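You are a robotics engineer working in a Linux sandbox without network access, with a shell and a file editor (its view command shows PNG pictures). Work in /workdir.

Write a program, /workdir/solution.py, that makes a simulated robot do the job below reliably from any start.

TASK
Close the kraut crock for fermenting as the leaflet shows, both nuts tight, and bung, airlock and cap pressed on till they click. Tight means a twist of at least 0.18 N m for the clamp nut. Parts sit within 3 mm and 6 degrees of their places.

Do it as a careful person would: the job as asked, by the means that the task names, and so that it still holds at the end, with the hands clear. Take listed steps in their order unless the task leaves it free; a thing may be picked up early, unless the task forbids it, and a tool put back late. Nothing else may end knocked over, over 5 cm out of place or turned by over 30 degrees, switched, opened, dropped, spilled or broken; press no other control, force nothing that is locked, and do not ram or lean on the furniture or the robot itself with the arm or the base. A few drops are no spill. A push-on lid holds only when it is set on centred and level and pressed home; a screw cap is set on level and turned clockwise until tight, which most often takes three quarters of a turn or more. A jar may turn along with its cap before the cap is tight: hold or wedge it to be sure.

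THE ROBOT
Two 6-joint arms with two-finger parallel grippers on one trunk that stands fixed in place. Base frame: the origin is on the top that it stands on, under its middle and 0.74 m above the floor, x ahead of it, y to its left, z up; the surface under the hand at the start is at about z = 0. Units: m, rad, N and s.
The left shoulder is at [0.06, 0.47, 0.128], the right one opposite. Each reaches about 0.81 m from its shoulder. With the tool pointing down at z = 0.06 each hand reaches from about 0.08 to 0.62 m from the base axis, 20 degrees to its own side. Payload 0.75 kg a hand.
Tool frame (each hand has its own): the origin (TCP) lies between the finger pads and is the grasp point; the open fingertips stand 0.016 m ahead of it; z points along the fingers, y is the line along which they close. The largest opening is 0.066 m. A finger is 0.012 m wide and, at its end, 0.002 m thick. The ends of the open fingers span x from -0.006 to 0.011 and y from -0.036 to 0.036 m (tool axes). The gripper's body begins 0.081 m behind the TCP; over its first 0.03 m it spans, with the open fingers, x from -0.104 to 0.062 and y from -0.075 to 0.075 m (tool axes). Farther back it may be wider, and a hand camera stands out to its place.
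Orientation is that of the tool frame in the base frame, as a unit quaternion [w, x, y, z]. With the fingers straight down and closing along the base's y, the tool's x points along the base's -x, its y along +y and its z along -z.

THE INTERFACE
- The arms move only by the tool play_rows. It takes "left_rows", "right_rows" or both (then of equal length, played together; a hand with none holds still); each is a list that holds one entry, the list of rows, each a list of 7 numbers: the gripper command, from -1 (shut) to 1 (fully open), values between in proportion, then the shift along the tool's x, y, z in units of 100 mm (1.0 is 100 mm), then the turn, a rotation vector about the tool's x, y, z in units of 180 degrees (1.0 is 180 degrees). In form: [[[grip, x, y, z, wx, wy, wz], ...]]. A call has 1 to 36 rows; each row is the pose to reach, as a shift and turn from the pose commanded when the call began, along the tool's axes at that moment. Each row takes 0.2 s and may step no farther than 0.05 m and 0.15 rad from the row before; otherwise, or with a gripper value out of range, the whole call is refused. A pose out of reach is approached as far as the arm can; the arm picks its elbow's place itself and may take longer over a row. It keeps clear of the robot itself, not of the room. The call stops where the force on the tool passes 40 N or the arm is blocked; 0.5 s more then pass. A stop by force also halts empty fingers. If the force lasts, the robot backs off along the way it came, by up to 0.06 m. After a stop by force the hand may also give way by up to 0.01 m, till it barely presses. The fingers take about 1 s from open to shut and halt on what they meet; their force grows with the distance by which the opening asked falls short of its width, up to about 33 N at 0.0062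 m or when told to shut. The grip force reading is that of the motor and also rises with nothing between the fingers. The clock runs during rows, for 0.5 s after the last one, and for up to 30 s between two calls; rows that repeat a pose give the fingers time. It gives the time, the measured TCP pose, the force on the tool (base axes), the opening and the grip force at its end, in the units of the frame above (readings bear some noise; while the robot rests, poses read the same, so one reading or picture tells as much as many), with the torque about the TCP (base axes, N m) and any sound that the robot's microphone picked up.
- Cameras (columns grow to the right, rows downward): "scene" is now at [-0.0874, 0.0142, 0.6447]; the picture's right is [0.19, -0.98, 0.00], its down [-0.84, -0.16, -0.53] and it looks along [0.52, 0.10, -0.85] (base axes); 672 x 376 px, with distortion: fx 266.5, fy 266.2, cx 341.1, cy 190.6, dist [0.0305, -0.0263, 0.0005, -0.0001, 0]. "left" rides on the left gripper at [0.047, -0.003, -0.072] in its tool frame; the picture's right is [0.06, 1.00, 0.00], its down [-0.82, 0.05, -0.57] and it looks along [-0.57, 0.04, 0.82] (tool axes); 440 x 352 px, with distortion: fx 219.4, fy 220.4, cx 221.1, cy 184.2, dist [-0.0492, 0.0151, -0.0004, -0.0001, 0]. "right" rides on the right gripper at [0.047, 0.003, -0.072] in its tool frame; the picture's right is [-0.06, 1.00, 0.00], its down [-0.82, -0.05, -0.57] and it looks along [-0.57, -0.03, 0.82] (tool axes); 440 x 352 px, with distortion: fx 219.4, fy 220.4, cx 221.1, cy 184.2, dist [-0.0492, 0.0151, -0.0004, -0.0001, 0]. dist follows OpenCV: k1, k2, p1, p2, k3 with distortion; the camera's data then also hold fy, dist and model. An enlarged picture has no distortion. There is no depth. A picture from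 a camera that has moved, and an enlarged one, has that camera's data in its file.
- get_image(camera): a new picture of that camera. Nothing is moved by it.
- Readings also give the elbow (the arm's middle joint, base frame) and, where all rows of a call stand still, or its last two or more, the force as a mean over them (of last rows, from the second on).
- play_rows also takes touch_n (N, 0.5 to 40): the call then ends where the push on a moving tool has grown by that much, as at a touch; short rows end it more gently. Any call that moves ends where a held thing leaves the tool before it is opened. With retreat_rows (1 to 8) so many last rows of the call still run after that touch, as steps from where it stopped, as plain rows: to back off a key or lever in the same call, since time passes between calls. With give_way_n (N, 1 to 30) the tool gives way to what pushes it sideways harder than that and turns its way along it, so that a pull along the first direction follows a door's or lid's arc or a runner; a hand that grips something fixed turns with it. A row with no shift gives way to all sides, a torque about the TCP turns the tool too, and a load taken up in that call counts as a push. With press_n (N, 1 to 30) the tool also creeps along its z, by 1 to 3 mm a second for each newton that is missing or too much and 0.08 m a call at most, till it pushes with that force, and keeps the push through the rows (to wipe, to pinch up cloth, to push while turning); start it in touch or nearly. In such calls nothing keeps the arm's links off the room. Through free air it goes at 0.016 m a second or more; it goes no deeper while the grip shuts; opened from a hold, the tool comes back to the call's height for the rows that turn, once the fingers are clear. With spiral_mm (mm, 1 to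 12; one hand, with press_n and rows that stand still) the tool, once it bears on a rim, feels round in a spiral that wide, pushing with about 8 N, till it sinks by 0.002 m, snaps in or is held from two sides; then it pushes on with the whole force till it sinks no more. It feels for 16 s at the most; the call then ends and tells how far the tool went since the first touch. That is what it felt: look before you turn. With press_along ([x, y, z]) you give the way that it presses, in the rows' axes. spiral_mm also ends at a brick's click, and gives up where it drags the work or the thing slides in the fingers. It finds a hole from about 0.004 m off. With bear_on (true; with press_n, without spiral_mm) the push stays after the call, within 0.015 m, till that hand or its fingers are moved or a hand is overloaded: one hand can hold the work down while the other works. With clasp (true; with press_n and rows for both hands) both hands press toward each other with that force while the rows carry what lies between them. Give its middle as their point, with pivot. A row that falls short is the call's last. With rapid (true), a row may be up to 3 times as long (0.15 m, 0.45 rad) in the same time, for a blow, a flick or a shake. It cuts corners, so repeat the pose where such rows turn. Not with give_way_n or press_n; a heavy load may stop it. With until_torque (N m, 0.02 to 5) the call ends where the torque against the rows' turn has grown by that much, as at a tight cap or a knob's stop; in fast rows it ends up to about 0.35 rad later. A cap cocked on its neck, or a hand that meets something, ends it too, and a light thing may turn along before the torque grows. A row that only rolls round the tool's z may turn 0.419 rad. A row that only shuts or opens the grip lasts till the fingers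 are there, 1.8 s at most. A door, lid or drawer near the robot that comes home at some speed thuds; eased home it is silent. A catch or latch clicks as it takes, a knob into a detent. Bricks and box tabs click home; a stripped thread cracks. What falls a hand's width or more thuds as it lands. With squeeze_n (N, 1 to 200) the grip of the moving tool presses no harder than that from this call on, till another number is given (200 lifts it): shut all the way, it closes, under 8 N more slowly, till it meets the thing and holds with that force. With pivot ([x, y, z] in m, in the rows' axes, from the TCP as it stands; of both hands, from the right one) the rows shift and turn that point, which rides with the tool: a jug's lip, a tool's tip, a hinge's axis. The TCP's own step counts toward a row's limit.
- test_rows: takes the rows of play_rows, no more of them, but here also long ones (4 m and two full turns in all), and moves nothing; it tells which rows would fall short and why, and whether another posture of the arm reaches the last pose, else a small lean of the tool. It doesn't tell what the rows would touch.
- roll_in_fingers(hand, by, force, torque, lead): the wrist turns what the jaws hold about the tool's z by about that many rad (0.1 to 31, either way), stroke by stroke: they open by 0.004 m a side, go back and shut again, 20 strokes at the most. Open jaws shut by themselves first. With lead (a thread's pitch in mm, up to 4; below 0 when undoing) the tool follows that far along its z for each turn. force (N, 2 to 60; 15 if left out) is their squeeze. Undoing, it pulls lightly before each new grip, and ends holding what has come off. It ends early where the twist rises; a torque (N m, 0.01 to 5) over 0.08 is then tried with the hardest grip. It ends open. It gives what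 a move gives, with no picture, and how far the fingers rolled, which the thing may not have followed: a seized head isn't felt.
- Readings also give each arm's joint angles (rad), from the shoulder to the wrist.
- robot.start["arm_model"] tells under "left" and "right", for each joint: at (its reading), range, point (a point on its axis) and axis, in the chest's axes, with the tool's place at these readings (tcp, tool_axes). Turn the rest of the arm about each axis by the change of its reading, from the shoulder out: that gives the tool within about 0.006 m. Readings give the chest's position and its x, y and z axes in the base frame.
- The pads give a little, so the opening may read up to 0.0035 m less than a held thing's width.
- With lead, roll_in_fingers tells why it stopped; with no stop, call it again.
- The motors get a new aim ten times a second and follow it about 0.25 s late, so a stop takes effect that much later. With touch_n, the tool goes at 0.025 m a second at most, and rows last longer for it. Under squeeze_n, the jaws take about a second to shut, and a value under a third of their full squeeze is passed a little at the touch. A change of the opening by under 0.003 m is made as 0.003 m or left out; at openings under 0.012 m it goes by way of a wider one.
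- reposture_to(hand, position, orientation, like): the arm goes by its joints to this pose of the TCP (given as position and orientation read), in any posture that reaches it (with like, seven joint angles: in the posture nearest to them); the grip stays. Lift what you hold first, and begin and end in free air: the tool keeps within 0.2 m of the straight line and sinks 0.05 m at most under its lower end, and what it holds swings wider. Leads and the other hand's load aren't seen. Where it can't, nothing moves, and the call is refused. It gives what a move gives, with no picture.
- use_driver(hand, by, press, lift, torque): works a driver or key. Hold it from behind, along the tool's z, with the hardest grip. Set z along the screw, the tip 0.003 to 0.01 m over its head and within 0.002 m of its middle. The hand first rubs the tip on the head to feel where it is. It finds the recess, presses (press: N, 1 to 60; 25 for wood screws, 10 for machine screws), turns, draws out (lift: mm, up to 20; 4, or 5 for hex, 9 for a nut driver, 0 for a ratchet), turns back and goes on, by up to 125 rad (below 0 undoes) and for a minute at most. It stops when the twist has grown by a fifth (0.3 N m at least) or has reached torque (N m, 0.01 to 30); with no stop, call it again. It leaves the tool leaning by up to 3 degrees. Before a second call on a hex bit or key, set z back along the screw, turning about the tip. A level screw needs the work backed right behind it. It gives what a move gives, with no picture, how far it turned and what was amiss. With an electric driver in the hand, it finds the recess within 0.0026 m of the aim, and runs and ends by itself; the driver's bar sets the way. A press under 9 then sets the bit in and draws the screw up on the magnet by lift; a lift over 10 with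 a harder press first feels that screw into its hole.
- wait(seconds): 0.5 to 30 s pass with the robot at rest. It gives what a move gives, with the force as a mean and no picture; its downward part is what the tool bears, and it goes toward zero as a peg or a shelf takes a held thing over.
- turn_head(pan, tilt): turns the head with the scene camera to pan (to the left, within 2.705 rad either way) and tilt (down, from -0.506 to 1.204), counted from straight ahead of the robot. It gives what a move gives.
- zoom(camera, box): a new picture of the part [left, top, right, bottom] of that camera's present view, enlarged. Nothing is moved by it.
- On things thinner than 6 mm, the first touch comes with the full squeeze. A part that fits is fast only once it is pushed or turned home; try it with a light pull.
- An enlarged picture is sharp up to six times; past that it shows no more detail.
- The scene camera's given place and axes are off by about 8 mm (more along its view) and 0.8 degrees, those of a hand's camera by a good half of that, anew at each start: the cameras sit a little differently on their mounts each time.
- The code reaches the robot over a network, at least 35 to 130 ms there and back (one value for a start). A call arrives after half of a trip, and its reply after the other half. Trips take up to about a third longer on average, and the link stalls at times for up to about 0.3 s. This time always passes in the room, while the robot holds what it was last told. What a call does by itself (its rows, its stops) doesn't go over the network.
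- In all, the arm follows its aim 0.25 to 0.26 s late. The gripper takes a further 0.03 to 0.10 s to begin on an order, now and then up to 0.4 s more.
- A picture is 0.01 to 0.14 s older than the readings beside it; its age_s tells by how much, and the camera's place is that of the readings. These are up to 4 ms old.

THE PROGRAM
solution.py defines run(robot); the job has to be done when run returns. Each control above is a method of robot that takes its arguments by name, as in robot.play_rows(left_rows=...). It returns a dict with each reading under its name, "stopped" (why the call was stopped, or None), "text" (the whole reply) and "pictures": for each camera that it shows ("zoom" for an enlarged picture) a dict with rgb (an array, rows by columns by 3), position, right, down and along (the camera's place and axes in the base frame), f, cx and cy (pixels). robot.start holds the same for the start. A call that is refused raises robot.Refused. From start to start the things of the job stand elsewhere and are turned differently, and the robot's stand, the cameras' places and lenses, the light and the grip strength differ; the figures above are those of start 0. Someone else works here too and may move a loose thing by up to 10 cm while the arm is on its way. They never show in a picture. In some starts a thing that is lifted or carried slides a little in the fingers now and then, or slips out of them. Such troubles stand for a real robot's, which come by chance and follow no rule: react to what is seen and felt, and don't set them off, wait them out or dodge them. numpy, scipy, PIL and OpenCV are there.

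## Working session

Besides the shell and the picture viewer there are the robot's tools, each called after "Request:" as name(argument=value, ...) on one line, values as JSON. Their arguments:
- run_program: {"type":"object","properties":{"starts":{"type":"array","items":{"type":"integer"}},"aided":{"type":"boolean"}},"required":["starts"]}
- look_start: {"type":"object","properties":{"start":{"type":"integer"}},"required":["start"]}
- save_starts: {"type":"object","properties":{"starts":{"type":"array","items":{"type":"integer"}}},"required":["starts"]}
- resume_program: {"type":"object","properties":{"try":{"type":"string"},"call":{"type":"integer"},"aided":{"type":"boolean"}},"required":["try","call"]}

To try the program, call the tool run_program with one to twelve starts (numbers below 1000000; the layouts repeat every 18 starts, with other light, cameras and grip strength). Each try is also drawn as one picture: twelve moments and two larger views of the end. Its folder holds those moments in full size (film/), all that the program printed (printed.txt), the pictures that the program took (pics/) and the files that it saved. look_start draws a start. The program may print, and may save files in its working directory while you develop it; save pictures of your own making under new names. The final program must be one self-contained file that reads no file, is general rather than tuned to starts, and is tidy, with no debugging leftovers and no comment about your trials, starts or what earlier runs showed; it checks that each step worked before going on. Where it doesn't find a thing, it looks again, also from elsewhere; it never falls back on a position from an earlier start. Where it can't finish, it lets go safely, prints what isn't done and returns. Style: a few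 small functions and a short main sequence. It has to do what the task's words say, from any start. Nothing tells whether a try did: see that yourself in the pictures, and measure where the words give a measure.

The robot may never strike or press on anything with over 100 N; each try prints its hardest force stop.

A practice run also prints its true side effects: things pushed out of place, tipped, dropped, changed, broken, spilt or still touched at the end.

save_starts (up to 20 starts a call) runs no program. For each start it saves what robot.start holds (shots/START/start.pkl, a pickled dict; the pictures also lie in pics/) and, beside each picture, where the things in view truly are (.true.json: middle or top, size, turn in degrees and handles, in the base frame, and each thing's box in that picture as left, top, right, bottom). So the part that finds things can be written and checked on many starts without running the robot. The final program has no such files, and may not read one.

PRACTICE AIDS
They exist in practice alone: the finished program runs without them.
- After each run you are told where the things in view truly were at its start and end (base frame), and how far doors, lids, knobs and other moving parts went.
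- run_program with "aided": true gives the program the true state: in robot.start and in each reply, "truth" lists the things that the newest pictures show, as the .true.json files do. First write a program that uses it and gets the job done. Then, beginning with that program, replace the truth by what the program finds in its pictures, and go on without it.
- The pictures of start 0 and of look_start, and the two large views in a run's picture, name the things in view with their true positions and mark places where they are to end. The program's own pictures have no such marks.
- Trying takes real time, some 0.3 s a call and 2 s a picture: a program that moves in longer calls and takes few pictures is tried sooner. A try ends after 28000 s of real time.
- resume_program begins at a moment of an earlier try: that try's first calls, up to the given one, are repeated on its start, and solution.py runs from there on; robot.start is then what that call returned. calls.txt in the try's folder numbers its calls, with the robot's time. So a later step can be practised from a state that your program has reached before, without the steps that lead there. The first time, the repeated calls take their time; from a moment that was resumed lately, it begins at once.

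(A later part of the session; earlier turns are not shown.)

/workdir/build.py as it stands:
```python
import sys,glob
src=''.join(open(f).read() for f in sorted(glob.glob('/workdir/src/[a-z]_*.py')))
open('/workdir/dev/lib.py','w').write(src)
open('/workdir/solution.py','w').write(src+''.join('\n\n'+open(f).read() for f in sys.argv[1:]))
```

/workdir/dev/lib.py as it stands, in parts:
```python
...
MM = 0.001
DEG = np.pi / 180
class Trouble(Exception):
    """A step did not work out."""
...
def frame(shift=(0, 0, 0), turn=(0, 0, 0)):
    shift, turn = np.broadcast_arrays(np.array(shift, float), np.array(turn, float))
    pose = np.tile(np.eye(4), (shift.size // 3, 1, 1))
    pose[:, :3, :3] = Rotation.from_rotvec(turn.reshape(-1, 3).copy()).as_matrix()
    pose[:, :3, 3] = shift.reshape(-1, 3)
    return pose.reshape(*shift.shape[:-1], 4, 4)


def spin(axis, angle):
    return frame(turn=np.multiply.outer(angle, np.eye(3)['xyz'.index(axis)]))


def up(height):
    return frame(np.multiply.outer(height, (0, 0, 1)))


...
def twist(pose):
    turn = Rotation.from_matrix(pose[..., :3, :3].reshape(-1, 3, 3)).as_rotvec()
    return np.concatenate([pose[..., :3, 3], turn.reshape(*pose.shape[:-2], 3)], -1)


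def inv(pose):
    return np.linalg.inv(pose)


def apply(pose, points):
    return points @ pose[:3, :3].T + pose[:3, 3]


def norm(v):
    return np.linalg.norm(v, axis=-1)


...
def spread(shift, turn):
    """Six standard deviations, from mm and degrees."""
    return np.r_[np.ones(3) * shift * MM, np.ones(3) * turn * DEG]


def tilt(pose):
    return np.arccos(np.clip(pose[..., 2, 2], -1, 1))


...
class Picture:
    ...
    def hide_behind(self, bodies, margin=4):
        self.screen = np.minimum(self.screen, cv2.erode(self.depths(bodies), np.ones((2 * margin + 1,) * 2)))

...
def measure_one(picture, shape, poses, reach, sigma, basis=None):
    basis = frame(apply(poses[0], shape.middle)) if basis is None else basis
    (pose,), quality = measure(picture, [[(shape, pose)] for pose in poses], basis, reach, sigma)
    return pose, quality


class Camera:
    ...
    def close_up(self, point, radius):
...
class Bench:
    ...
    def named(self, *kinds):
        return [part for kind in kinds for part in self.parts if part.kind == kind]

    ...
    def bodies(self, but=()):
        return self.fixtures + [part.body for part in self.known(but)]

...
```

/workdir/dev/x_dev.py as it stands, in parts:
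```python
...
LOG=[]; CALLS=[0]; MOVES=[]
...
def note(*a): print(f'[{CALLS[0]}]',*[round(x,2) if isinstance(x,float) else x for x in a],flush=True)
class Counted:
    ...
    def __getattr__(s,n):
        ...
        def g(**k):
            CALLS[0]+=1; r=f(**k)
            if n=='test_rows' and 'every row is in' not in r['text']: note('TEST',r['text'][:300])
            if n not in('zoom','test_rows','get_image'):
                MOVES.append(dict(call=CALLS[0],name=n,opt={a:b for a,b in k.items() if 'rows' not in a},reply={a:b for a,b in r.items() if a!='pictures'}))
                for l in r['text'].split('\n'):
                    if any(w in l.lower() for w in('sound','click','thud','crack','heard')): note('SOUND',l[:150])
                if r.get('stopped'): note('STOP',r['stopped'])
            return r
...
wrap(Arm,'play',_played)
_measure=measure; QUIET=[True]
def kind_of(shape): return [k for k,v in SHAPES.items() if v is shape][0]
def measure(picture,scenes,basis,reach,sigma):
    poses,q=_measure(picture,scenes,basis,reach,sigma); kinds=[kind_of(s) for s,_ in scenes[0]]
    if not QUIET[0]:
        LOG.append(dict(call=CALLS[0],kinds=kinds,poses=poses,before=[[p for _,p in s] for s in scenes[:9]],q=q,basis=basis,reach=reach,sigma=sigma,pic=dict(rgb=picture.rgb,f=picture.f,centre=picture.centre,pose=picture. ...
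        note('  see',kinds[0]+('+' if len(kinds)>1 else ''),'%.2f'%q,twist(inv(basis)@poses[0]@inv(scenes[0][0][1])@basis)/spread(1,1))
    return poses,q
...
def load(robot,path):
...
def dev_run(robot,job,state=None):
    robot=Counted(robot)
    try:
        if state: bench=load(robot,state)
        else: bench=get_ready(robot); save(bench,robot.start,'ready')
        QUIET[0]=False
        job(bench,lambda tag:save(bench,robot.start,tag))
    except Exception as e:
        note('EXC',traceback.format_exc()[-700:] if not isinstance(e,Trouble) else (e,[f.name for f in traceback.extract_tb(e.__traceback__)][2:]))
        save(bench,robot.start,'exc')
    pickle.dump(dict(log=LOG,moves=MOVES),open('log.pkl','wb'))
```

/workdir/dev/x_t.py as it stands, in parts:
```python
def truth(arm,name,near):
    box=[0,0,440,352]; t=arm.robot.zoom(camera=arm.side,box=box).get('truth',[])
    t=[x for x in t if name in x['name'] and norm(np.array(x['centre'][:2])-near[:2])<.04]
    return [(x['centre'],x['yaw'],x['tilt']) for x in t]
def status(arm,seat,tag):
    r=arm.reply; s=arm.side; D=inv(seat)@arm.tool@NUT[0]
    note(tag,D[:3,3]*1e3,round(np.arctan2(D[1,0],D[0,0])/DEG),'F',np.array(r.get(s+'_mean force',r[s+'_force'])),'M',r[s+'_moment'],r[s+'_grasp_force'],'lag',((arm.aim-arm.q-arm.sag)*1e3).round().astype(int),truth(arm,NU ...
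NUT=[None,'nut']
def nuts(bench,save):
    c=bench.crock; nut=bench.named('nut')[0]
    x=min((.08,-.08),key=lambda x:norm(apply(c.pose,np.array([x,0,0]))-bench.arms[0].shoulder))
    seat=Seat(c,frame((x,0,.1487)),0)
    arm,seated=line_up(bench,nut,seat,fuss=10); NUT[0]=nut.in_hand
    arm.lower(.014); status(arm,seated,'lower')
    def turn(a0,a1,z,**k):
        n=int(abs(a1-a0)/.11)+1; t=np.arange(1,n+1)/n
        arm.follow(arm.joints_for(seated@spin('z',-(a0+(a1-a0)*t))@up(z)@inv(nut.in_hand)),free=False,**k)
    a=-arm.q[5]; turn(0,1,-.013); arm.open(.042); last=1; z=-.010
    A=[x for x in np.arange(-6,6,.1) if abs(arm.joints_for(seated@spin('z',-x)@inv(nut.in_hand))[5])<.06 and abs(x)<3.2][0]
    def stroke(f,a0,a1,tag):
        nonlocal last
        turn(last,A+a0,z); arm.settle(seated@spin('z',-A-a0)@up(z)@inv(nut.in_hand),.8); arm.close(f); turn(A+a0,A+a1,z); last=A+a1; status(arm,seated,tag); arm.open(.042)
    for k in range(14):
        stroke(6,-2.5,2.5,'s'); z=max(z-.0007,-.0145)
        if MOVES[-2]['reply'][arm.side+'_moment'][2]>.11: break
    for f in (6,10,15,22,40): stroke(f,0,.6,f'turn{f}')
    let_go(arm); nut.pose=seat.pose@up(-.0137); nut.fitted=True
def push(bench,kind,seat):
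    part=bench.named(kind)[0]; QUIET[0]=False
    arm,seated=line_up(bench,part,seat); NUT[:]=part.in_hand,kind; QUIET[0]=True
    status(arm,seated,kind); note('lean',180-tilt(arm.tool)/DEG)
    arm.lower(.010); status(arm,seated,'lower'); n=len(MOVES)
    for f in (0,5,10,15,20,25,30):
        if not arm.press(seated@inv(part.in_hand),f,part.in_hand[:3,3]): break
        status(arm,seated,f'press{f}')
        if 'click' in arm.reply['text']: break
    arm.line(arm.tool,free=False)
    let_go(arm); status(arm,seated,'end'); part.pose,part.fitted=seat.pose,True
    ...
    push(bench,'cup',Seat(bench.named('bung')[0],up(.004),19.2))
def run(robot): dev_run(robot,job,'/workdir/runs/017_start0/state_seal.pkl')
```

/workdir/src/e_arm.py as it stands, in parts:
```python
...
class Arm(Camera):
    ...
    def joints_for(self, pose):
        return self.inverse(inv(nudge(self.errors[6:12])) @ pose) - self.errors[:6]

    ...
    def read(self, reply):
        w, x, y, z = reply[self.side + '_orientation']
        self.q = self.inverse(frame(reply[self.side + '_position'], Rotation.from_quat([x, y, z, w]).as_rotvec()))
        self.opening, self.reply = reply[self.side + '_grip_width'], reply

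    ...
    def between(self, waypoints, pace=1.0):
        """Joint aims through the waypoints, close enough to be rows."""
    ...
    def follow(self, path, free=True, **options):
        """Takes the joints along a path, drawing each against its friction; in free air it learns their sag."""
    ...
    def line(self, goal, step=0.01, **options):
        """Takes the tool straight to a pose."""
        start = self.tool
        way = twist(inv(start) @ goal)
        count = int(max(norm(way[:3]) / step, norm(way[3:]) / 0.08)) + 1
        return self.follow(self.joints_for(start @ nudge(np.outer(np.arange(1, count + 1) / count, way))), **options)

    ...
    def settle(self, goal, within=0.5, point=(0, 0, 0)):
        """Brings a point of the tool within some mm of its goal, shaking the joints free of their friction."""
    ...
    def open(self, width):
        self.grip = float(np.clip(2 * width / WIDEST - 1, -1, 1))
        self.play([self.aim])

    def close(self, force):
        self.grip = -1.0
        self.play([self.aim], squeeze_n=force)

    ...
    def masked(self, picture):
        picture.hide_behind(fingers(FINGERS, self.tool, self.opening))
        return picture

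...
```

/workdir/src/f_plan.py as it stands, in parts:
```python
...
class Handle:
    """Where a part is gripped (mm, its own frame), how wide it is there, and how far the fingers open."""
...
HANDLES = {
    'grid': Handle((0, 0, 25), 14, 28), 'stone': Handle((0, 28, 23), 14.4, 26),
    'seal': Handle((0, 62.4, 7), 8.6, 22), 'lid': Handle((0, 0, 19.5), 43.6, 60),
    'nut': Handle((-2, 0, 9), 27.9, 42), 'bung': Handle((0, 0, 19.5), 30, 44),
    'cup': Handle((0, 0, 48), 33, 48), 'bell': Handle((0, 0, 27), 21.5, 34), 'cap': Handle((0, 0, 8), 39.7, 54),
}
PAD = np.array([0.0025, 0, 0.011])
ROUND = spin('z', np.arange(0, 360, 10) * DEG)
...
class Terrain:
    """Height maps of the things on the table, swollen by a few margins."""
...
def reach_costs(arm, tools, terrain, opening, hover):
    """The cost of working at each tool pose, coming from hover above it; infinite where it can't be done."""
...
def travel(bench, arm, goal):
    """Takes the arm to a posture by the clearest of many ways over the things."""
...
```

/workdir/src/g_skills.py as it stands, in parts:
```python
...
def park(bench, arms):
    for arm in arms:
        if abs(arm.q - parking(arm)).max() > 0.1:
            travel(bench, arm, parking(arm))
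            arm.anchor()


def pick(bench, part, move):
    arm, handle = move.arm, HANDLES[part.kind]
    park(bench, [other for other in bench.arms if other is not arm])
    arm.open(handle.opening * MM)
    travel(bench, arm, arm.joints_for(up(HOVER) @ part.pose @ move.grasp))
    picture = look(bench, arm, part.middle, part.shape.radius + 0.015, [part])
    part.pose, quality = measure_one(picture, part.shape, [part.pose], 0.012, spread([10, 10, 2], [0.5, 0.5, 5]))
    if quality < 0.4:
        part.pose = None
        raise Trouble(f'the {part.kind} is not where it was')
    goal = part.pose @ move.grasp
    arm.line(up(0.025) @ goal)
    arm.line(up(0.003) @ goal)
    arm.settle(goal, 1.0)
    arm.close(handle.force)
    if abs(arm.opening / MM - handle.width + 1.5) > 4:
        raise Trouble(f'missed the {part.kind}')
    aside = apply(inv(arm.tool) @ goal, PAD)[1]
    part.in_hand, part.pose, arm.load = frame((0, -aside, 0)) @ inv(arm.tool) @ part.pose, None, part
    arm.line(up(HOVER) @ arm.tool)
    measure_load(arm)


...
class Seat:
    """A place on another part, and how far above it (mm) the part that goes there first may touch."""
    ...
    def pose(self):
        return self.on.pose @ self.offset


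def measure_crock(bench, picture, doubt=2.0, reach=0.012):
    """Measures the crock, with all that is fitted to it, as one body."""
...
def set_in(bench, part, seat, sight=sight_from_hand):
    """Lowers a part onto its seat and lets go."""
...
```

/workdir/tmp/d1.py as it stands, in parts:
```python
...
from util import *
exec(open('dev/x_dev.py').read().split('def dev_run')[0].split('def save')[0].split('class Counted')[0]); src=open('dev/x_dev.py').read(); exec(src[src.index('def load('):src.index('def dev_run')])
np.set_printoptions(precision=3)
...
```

```bash
cd /workdir && python3 - <<'E'
import pickle,numpy as np
L=pickle.load(open('runs/023_start0/log.pkl','rb'))
m=L['moves'][-1]; print(m['reply']['right_grip_width'],m['reply']['right_grasp_force'],m['opt'])
E
cat dev/shapes_p.py; rm -f tmp/a.png; python3 dev/view.py 023 1 1.6 479
```

```text
0.0221 32.6 {'squeeze_n': 30}
from util import *
import inspect,lib
exec(inspect.getsource(lib.Shape).replace('< 0.99999]','< 2]').replace("corners[np.unique(np.round(corners / 0.005), axis=0, return_index=True)[1]]","None").replace("< 0.3) & creases","< 0.3) & creases & (norm(edges[:,2])*norm(edges[:,3])>.5)"))
def lug(x0,x1,y,z0,z1,b):
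    def rr(y,x1,c): return [(x0,-y),(x1-c,-y),(x1,-y+c),(x1,y-c),(x1-c,y),(x0,y)]
    return prism(rr(y,x1,b),z0,z1)
P=dict(
crock=dict(ri=53.3,rl=56,zl=123.4,zf=118.8,rf=66.5,fb=3,zb=110,rb=62,zk=76,lx=94,ly=14,lz0=105,lz1=115,sx=80,sr=3,sz=149,r0=55,z0=16),
lid=dict(r=69,t=11.7,rb=22,zb=25.7,rh=10,lx=94,ly=17,hx=80,hr=3.5),
grid=dict(r=51,t=3.8,rp=7,z=38),stone=dict(r=50,d=9,t=16,kx=28.2,kr=7.4,z=31),seal=dict(ro=66,ri=57.4,t=7.7),
nut=dict(r=13.9,t=14.8,rh=3.1),bung=dict(r=15,z0=12.7,z=23,rs=9.5,rs0=8.2,rh=5),bell=dict(r=10.7,z=29.3),cap=dict(r=20,z=11),
cup=dict(r=16.3,z0=19.5,z=59,rs=4.76,zr=36,wr=.7,ri=13.8),holder=dict(x=60,y=25,t=24,x1=-30,r1=10.5,x2=30,r2=5.4))
def crock(ri,rl,zl,zf,rf,fb,zb,rb,zk,lx,ly,lz0,lz1,sx,sr,sz,r0,z0):
    return Shape(lathe([(r0,0),(r0*.3+rb*.7,z0*.3),(rb,z0),(rb,zb-8),(rf-1,zb-3),(rf,zb),(rf,zf-fb),(rf-.3*fb,zf-.3*fb),(rf-fb,zf),(rl,zf),(rl,zl),(ri,zl),(ri,zk),(0,zk)]),
      block(60,lx,ly,lz0,lz1),block(-lx,-60,ly,lz0,lz1),*[lathe([(sr,lz1),(sr,sz-.6),(sr-.6,sz),(0,sz)],(s*sx,0)) for s in(-1,1)])
def lid(r,t,rb,zb,rh,lx,ly,hx,hr): return Shape(prism([(lx,ly),*arc(r,ly),(-lx,ly),(-lx,-ly),*-arc(r,ly),(lx,-ly)],0,t),lathe([(rb,t),(rb,zb),(rh,zb),(rh,t)]),bore(hr,t,hx),bore(hr,t,-hx))
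def grid(r,t,rp,z): return Shape(lathe([(0,0),(r,0),(r,t),(rp,t),(rp,z-2),(rp-.6,z-.6),(rp-2,z),(0,z)]))
def stone(r,d,t,kx,kr,z): return Shape(prism(arc(r,d),0,t),lathe([(kr,t),(kr,z-2),(kr-.6,z-.6),(kr-2,z),(0,z)],(0,kx)))
def seal(ro,ri,t): return Shape(lathe([(ri,t/2),(ri,0),(ro,0),(ro,t),(ri,t),(ri,t/2)]))
def nut(r,t,rh): return Shape(lathe([(rh,5),(rh,0),(r,0),(r,t),(rh,t),(rh,t-5)]))
def bung(r,z0,z,rs,rs0,rh): return Shape(lathe([(0,0),(rs0,0),(rs,z0),(r,z0),(r,z-.8),(r-.8,z),(rh,z),(rh,z-5)]))
def bell(r,z): return Shape(lathe([(0,0),(r,0),(r,z-1),(r-1,z),(0,z)]))
def cap(r,z): return Shape(lathe([(0,0),(r,0),(r,z-1),(r-1,z),(0,z)]))
def band(r,z,w): return lathe([(r-.1,z-w),(r+.05,z-w),(r+.05,z+w),(r-.1,z+w)])
def cup(r,z0,z,rs,zr,wr,ri): return Shape(lathe([(0,0),(rs-1,0),(rs,2),(rs,z0),(r-1,z0),(r,z0+1),(r,z),(ri,z),(ri,z0+3)]),band(r,zr,wr))
def holder(x,y,t,x1,r1,x2,r2): return Shape(block(-x,x,y,0,t),bore(r1,t,x1),bore(r2,t,x2))
import functools
@functools.lru_cache(64)
def make(n,d=None): return globals()[n](**{k:v+.0137*np.sin(i*7.+1)+(d[i] if d else 0) for i,(k,v) in enumerate(P[n].items())})
def refine(n,items,rounds=(4,3,2,2,2),sd=1.0,fixed=()):
    """items: (picture,pose,sigma6)"""
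    m=len(P[n]); mids=[apply(T,SHAPES[n].middle) for p,T,s in items]
    @functools.lru_cache(2000)
    def ps(i,x): return nudge_about(mids[i],np.array(x))@items[i][1]
    def scene(x): sh=make(n,tuple(x[:m])); return [[(sh,ps(i,tuple(x[m+6*i:m+6*i+6])))] for i in range(len(items))]
    r=fit([p for p,T,s in items],scene,np.r_[[1e-4 if k in fixed else sd for k in P[n]],np.ravel([s for p,T,s in items])],rounds)
    print(n,len(items),'q %.2f'%r.quality(),' '.join('%s=%.2f'%(k,v+d+.0137*np.sin(list(P[n]).index(k)*7.+1))+('?' if c>.1**2 else '') for (k,v),d,c in zip(P[n].items(),r.x,np.diag(r.covariance))),flush=True)
    return scene(r.x)
```

View /workdir/tmp/a.png

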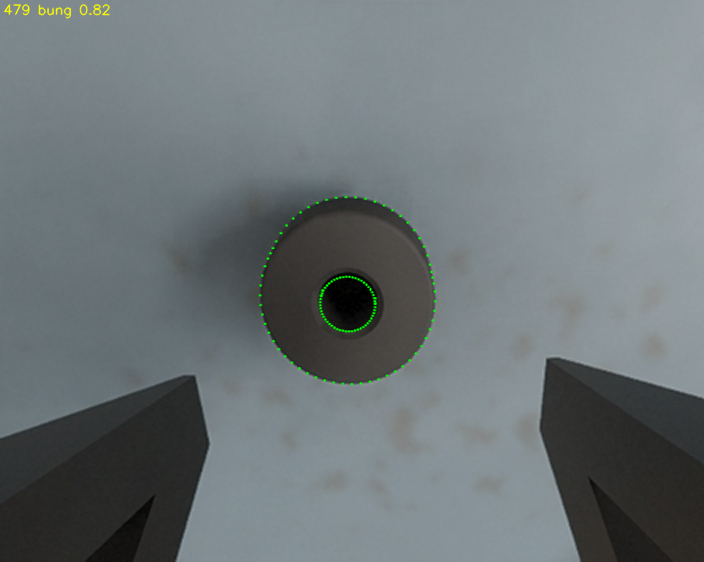

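```bash
cd /workdir && python3 - <<'E'
p='src/g_skills.py'; s=open(p).read()
s=s.replace("if abs(arm.opening / MM - handle.width + 1.5) > 4:","if not 0.55 < arm.opening / MM / handle.width < 1.2:")
s=s.rstrip('\n')+'''


def plan_stroke(bench, nut):
    """The arm and the tool poses, in the nut's frame, of the best clockwise stroke round it."""
    terrain, leans, handle = Terrain(bench.bodies([nut])), np.arange(-45, 46, 5) * DEG, HANDLES['nut']
    pads = PAD * np.where(leans[:, None] == 0, (0.2, 1, 1), 1)
    tools = ROUND[::-1, None] @ up(handle.point[2] * MM) @ spin('y', np.pi - leans) @ frame(-pads)
    usable = np.array([reach_costs(arm, nut.pose @ tools, terrain, handle.opening * MM, 0.025) for arm in bench.arms])
    windows = (np.arange(36)[:, None] + np.arange(32)) % 36
    lengths = (usable - 3 * leans ** 2 < 1.2)[:, windows].cumprod(2).sum(2)
    if lengths.max() < 3:
        raise Trouble('no room to turn the nut')
    arm, first, lean = np.unravel_index(((lengths - 1) * np.exp(-abs(leans) / 0.35)).argmax(), lengths.shape)
    return bench.arms[arm], tools[windows[first, :lengths[arm, first, lean]], lean]


def nut_gap(bench, arm, nut):
    """Measures the crock and the nut on its stud; gives the gap between nut and lid."""
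    picture = arm.masked(arm.close_up(nut.middle, 0.05))
    measure_crock(bench, picture, reach=0.006)
    picture.hide_behind([], 2)
    nut.pose, quality = measure_one(picture, nut.shape, [nut.pose], 0.003, spread([0.3, 0.3, 2], [0.5, 0.5, 0.1]))
    if quality < 0.35:
        raise Trouble('the nut is not seen on its stud')
    return (inv(bench.named('lid')[0].pose) @ nut.pose)[2, 3] - 0.0114


def sweep(arm, tools, **options):
    """Turns the hand through the poses; an upright hand only rolls."""
    path = arm.joints_for(tools)
    if tilt(tools[0]) > np.pi - 0.05:
        path[:, :5] = arm.q[:5]
    return arm.follow(arm.between(path, 1.1), free=False, **options)


def screw_down(bench, nut):
    arm, stroke = plan_stroke(bench, nut)
    note('stroke', arm.side, len(stroke), 180 - tilt(stroke[0]) / DEG)
    park(bench, [other for other in bench.arms if other is not arm])
    arm.open(HANDLES['nut'].opening * MM)
    travel(bench, arm, arm.joints_for(up(0.025) @ nut.pose @ stroke[0]))
    stops = 0
    for _ in range(90):
        gap = nut_gap(bench, arm, nut)
        arm.settle(nut.pose @ stroke[0], 0.7, PAD)
        arm.close(HANDLES['nut'].force)
        done = sweep(arm, up(-0.001) @ nut.pose @ stroke, until_torque=0.25)
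        turned = abs(twist(inv(nut.pose @ stroke) @ arm.tool)[:, 3:]).sum(1).argmin()
        probe(arm, nut, gap, turned, stroke)
        arm.open(HANDLES['nut'].opening * MM)
        stops += not done
        if stops >= 4:
            break
        sweep(arm, up(0.001) @ nut.pose @ stroke[turned::-1])
    arm.line(up(0.025) @ arm.tool)


'''
open(p,'w').write(s)
p='src/f_plan.py'; s=open(p).read()
s=s.replace("'nut': Handle((-2, 0, 9)","'nut': Handle((0, 0, 9)")
open(p,'w').write(s)
p='dev/x_dev.py'; s=open(p).read()
s+='''
def truth(arm,name,near):
    t=arm.robot.zoom(camera=arm.side,box=[0,0,440,352]).get('truth',[])
    return [([round(c*1e3) for c in x['centre']],round(x['yaw']),x['tilt']) for x in t if name in x['name'] and norm(np.array(x['centre'][:2])-near[:2])<.04]
def probe(arm,nut,gap,turned,stroke):
    r=arm.reply; s=arm.side
    note('gap %.2f'%(gap*1e3),turned,'dev',(apply(arm.tool,PAD)-apply(nut.pose@stroke[turned],PAD))*1e3,'M',r[s+'_moment'],'w',r[s+'_grip_width'],'lag6 %.0f'%((arm.aim-arm.q)[5]*1e3),truth(arm,'nut',nut.middle) if AIDED[0] else '')
AIDED=[False]
'''
s=s.replace("    robot=Counted(robot)\n","    robot=Counted(robot); AIDED[0]='truth' in robot.start\n").replace("note('STOP',r['stopped'])","note('STOP',r['stopped'][:110].replace('; the commanded pose is now the measured one',''))")
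open(p,'w').write(s)
p='dev/x_t.py'; s=open(p).read()
s=s[s.index('def status'):]
a=s.index('def nuts('); b=s.index('def push(')
s=s[:a]+'''def nuts(bench,save):
    c=bench.crock; nut=bench.named('nut')[0]
    x=min((.08,-.08),key=lambda x:norm(apply(c.pose,np.array([x,0,0]))-bench.arms[0].shoulder))
    seat=Seat(c,frame((x,0,.1405)),8.2)
    set_in(bench,nut,seat); screw_down(bench,nut)
'''+s[b:]
s=s.replace("def run(robot)","""    cup=bench.named('cup')[0]
    set_in(bench,bench.named('bell')[0],Seat(cup,up(.040),19)); bench.named('bell')[0].pose=cup.pose@up(.024)
    push(bench,'cap',Seat(cup,up(.051),8))
def run(robot)""")
s=s.replace("QUIET[0]=False\n","QUIET[0]=True\n")
open(p,'w').write(s)
p='dev/x_dev.py'; s=open(p).read()
s=s.replace("""    if not QUIET[0]:
        LOG.append""","""    if KEEP[0]:
        LOG.append""").replace("        note('  see'","        if not QUIET[0] or q<.45: note('  see'").replace("QUIET=[True]","QUIET=[True]; KEEP=[False]").replace("        QUIET[0]=False\n","        KEEP[0]=True\n")
open(p,'w').write(s)
E
python3 build.py dev/x_dev.py dev/x_t.py && python3 -c "import solution"
```

```text
(no output)
```

Request:
resume_program(try="017_start0", call=164, aided=true)

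```text
start 0: the program ran to its end; ended at 443 s after 80 calls; force stops 0; side effects: none; picture: runs/024_start0/film.png
truly, at the start (base frame, m): kraut crock middle [0.299, 0.114, 0.075], turned -105.0 degrees; pressing grid middle [0.235, 0.333, 0.019], turned 171.0 degrees; weight stone middle [0.457, 0.386, 0.016], turned -103.0 degrees; weight stone middle [0.472, 0.165, 0.016], turned 37.0 degrees; rubber seal middle [0.405, 0.564, 0.004], turned 166.0 degrees; crock lid middle [0.376, -0.151, 0.013], turned -91.0 degrees; airlock bell middle [0.497, 0.054, 0.015], turned -60.0 degrees; clamp nut middle [0.069, 0.177, 0.008], turned -13.0 degrees; clamp nut middle [0.422, 0.051, 0.008], turned 4.0 degrees; rubber bung middle [0.267, -0.229, 0.012], turned -174.0 degrees; airlock cup middle [0.155, 0.061, 0.017], turned -36.0 degrees; dust cap middle [0.149, -0.288, 0.006], turned -39.0 degrees; airlock holder middle [0.235, -0.07, 0.012], turned -90.0 degrees; kraut crock leaflet middle [0.644, 0.1, 0.133], turned -90.0 degrees
truly, at the end (base frame, m): kraut crock middle [0.299, 0.114, 0.075], turned -105.0 degrees; pressing grid middle [0.3, 0.114, 0.094], turned 155.0 degrees; weight stone middle [0.273, 0.121, 0.094], turned 77.0 degrees; weight stone middle [0.329, 0.104, 0.094], turned -106.0 degrees; rubber seal middle [0.299, 0.114, 0.119], turned 99.0 degrees; crock lid middle [0.298, 0.113, 0.136], turned -105.0 degrees; airlock bell middle [0.497, 0.054, 0.015], turned -60.0 degrees; clamp nut middle [0.32, 0.191, 0.148], turned -78.0 degrees; clamp nut middle [0.422, 0.051, 0.008], turned 4.0 degrees; rubber bung middle [0.267, -0.229, 0.012], turned -174.0 degrees; airlock cup middle [0.155, 0.061, 0.017], turned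 -36.0 degrees; dust cap middle [0.149, -0.288, 0.006], turned -39.0 degrees; airlock holder middle [0.235, -0.07, 0.012], turned -90.0 degrees; kraut crock leaflet middle [0.644, 0.1, 0.133], turned -90.0 degrees
[211] height 2.37 [-1.2 -0.6  2.4 -0.3  0.4 -0.2]
[237] height 1.3 [ 0.2  1.4  1.3 -0.5  1.6 -0. ]
[239] stroke left 32 0.0
[244]   see nut 0.30 [ 0.   0.   0.3 -0.   0.   0. ]
[244] EXC (Trouble('the nut is not seen on its stud'), ['nuts', 'screw_down', 'nut_gap'])
[244] == saved exc
```

```bash
cd /workdir && head -c -1900 $(ls -d runs/* | tail -1)/printed.txt
```

```text
(no output)
```

```bash
cd /workdir && rm -f tmp/a.png; python3 dev/view.py 024 2 2 244 244r
```

```text
(no output)
```

View /workdir/tmp/a.png

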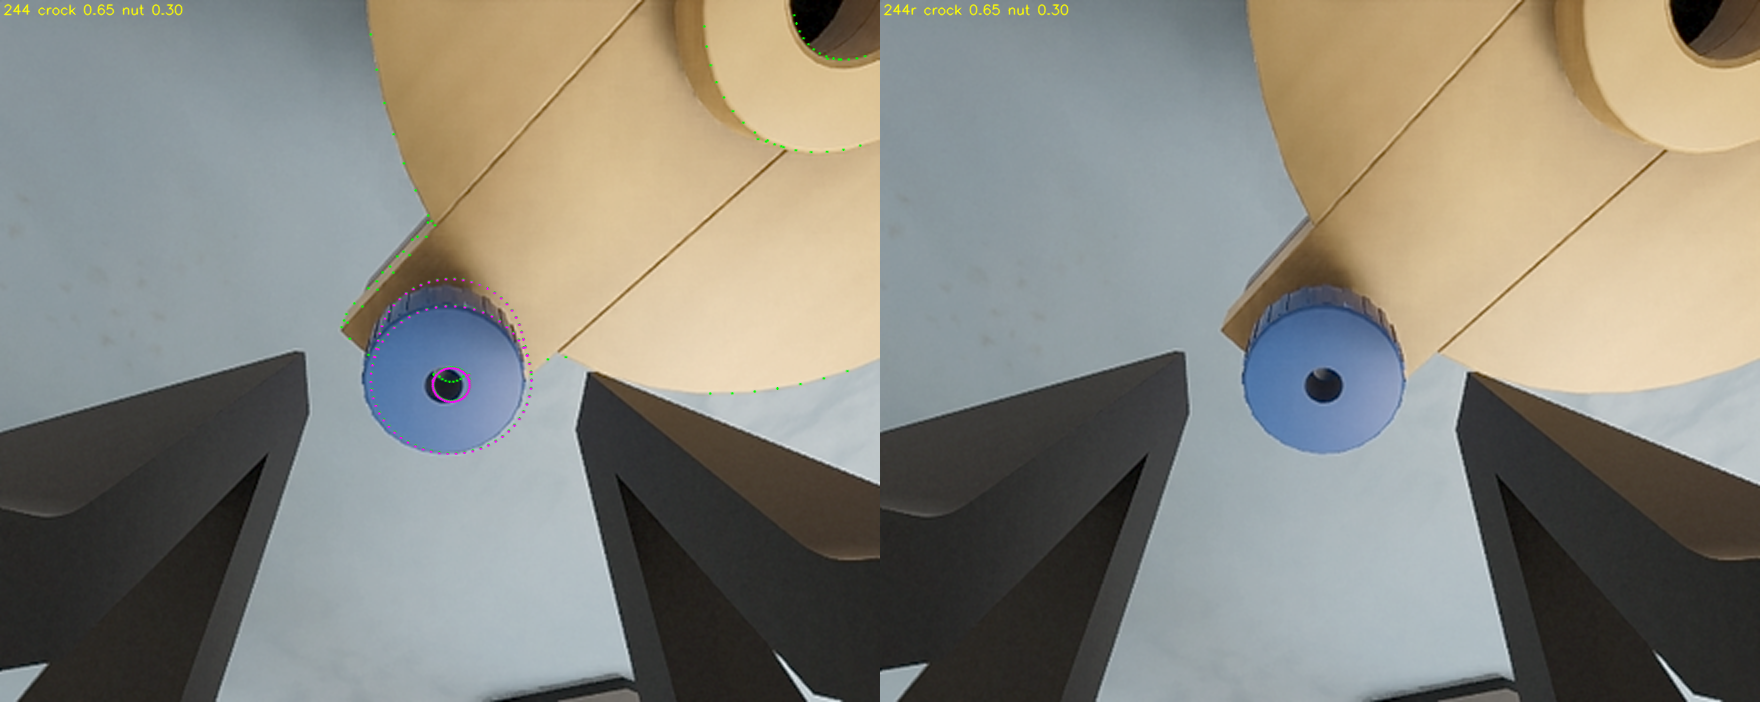

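```bash
cd /workdir && python3 - <<'E'
p='src/g_skills.py'; s=open(p).read()
s=s.replace("    picture.hide_behind([], 2)\n","").replace("0.003, spread([0.3, 0.3, 2], [0.5, 0.5, 0.1]))","0.004, spread([2, 2, 2], [0.5, 0.5, 0.1]))")
open(p,'w').write(s)
E
python3 build.py dev/x_dev.py dev/x_t.py && python3 -c "import solution"
```

```text
(no output)
```

Request:
resume_program(try="017_start0", call=164, aided=true)

```text
start 0: the program ran to its end; ended at 854 s after 230 calls; force stops 0; side effects: none; picture: runs/025_start0/film.png
truly, at the start (base frame, m): kraut crock middle [0.299, 0.114, 0.075], turned -105.0 degrees; pressing grid middle [0.235, 0.333, 0.019], turned 171.0 degrees; weight stone middle [0.457, 0.386, 0.016], turned -103.0 degrees; weight stone middle [0.472, 0.165, 0.016], turned 37.0 degrees; rubber seal middle [0.405, 0.564, 0.004], turned 166.0 degrees; crock lid middle [0.376, -0.151, 0.013], turned -91.0 degrees; airlock bell middle [0.497, 0.054, 0.015], turned -60.0 degrees; clamp nut middle [0.069, 0.177, 0.008], turned -13.0 degrees; clamp nut middle [0.422, 0.051, 0.008], turned 4.0 degrees; rubber bung middle [0.267, -0.229, 0.012], turned -174.0 degrees; airlock cup middle [0.155, 0.061, 0.017], turned -36.0 degrees; dust cap middle [0.149, -0.288, 0.006], turned -39.0 degrees; airlock holder middle [0.235, -0.07, 0.012], turned -90.0 degrees; kraut crock leaflet middle [0.644, 0.1, 0.133], turned -90.0 degrees
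truly, at the end (base frame, m): kraut crock middle [0.3, 0.12, 0.075], turned -99.0 degrees; pressing grid middle [0.3, 0.12, 0.094], turned 161.0 degrees; weight stone middle [0.273, 0.124, 0.094], turned 83.0 degrees; weight stone middle [0.331, 0.113, 0.094], turned -100.0 degrees; rubber seal middle [0.3, 0.119, 0.119], turned 105.0 degrees; crock lid middle [0.299, 0.121, 0.145], turned -99.0 degrees; airlock bell middle [0.497, 0.054, 0.015], turned -60.0 degrees; clamp nut middle [0.313, 0.198, 0.142], turned -28.0 degrees; clamp nut middle [0.422, 0.051, 0.008], turned 4.0 degrees; rubber bung middle [0.267, -0.229, 0.012], turned -174.0 degrees; airlock cup middle [0.155, 0.061, 0.017], turned -36.0 degrees; dust cap middle [0.149, -0.288, 0.006], turned -39.0 degrees; airlock holder middle [0.235, -0.07, 0.012], turned -90.0 degrees; kraut crock leaflet middle [0.644, 0.1, 0.133], turned -90.0 degrees
[217] height 2.4 [-2.2 -1.2  2.4 -0.4  0.4 -0.2]
[242] height 1.03 [ 0.2  1.5  1.  -0.2  1.9 -0. ]
[244] stroke left 32 0.0
[258] gap 7.12 31 dev [-1.9  1.3  0.3] M [-0.06, -0.09, 0.11] w 0.03 lag6 6 [([319, 192, 148], -17, 0)]
[273] gap 6.35 31 dev [-1.5  1.  -0.8] M [-0.31, 0.05, 0.07] w 0.03 lag6 0 [([318, 193, 147], 33, 0)]
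[289] gap 6.04 31 dev [-0.4  0.  -0.3] M [0.04, -0.27, 0.12] w 0.03 lag6 3 [([317, 194, 146], 82, 0)]
[305] gap 5.79 31 dev [-1.8  1.2 -0.6] M [-0.03, -0.02, 0.09] w 0.03 lag6 6 [([316, 195, 145], 133, 0)]
[319] gap 5.66 31 dev [-1.4  0.8  0. ] M [0.29, 0.09, 0.07] w 0.03 lag6 7 [([315, 196, 144], -177, 0)]
[333] gap 5.18 31 dev [-2.4  1.6 -0.5] M [-0.01, -0.14, 0.09] w 0.03 lag6 8 [([313, 198, 143], -128, 0)]
[348] gap 5.21 31 dev [-1.2  0.8 -0.5] M [0.11, -0.01, 0.09] w 0.03 lag6 10 [([313, 198, 142], -77, 0)]
[362] gap 4.96 31 dev [-0.   0.1 -0.1] M [0.07, 0.04, 0.3] w 0.03 lag6 25 [([313, 198, 142], -23, 0)]
[368]   see crock+ 0.42 [-0.1 -0.6 -0.8 -0.   0.1  0.3]
[373] STOP stopped in row 3 (left hand): the torque grew by the amount asked
[374] gap 4.97 1 dev [-0.7  0.3 -0.2] M [-0.4, -0.17, -0.23] w 0.03 lag6 0 [([313, 198, 142], -30, 0)]
[383] STOP stopped in row 5 (left hand): the torque grew by the amount asked
[384] gap 5.02 2 dev [-0.6  0.4  0.9] M [-0.17, -0.2, -0.17] w 0.03 lag6 0 [([313, 198, 142], -30, 0)]
[387]   see crock+ 0.42 [ 0.3  1.3  0.1 -0.1 -0.  -0.9]
[392] STOP stopped in row 3 (left hand): the torque grew by the amount asked
[393] gap 4.73 0 dev [-1.   0.8 -0.2] M [0.35, -0.13, -0.19] w 0.03 lag6 0 [([313, 198, 142], -28, 0)]
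[394] EXC        ~~~~^^^^^^^^^^^^
  File "solution.py", line 1320, in nuts
    set_in(bench,nut,seat); screw_down(bench,nut)
                            ~~~~~~~~~~^^^^^^^^^^^
  File "solution.py", line 1201, in screw_down
    sweep(arm, up(0.001) @ nut.pose @ stroke[turned::-1])
    ~~~~~^^^^^^^^^^^^^^^^^^^^^^^^^^^^^^^^^^^^^^^^^^^^^^^^
  File "solution.py", line 1180, in sweep
    return arm.follow(arm.between(path, 1.1), free=False, **options)
           ~~~~~~~~~~^^^^^^^^^^^^^^^^^^^^^^^^^^^^^^^^^^^^^^^^^^^^^^^
  File "solution.py", line 687, in follow
    done = self.play([*aims, aims[-1]], **options)
                             ~~~~^^^^
IndexError: index -1 is out of bounds for axis 0 with size 0

[394] == saved exc
```

```bash
cd /workdir && head -c -1900 $(ls -d runs/* | tail -1)/printed.txt
```

```text
[217] height 2.4 [-2.2 -1.2  2.4 -0.4  0.4 -0.2]
[242] height 1.03 [ 0.2  1.5  1.  -0.2  1.9 -0. ]
[244] stroke left 32 0.0
[258] gap 7.12 31 dev [-1.9  1.3  0.3] M [-0.06, -0.09, 0.11] w 0.03 lag6 6 [([319, 192, 148], -17, 0)]
[273] gap 6.35 31 dev [-1.5  1.  -0.8] M [-0.31, 0.05, 0.07] w 0.03 lag6 0 [([318, 193, 147], 33, 0)]
[289] gap 6.04 31 dev [-0.4  0.  -0.3] M [0.04, -0.27, 0.12] w 0.03 lag6 3 [([317, 194, 146], 82, 0)]
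```

```bash
cd /workdir && wc -l src/*.py dev/*.py && ls runs | tail -5
```

```text
    78 src/a_geometry.py
   116 src/b_shapes.py
   201 src/c_vision.py
   171 src/d_parts.py
   226 src/e_arm.py
   192 src/f_plan.py
   220 src/g_skills.py
    37 src/z_main.py
    18 dev/arm0.py
    27 dev/base0.py
    58 dev/geo.py
    22 dev/kin0.py
  1241 dev/lib.py
    38 dev/shapes_p.py
    20 dev/util.py
   101 dev/v0.py
    18 dev/view.py
    25 dev/x_collect.py
    66 dev/x_dev.py
    16 dev/x_find.py
     7 dev/x_job.py
    31 dev/x_t.py
  2929 total
021_start0
022_start0
023_start0
024_start0
025_start0
```

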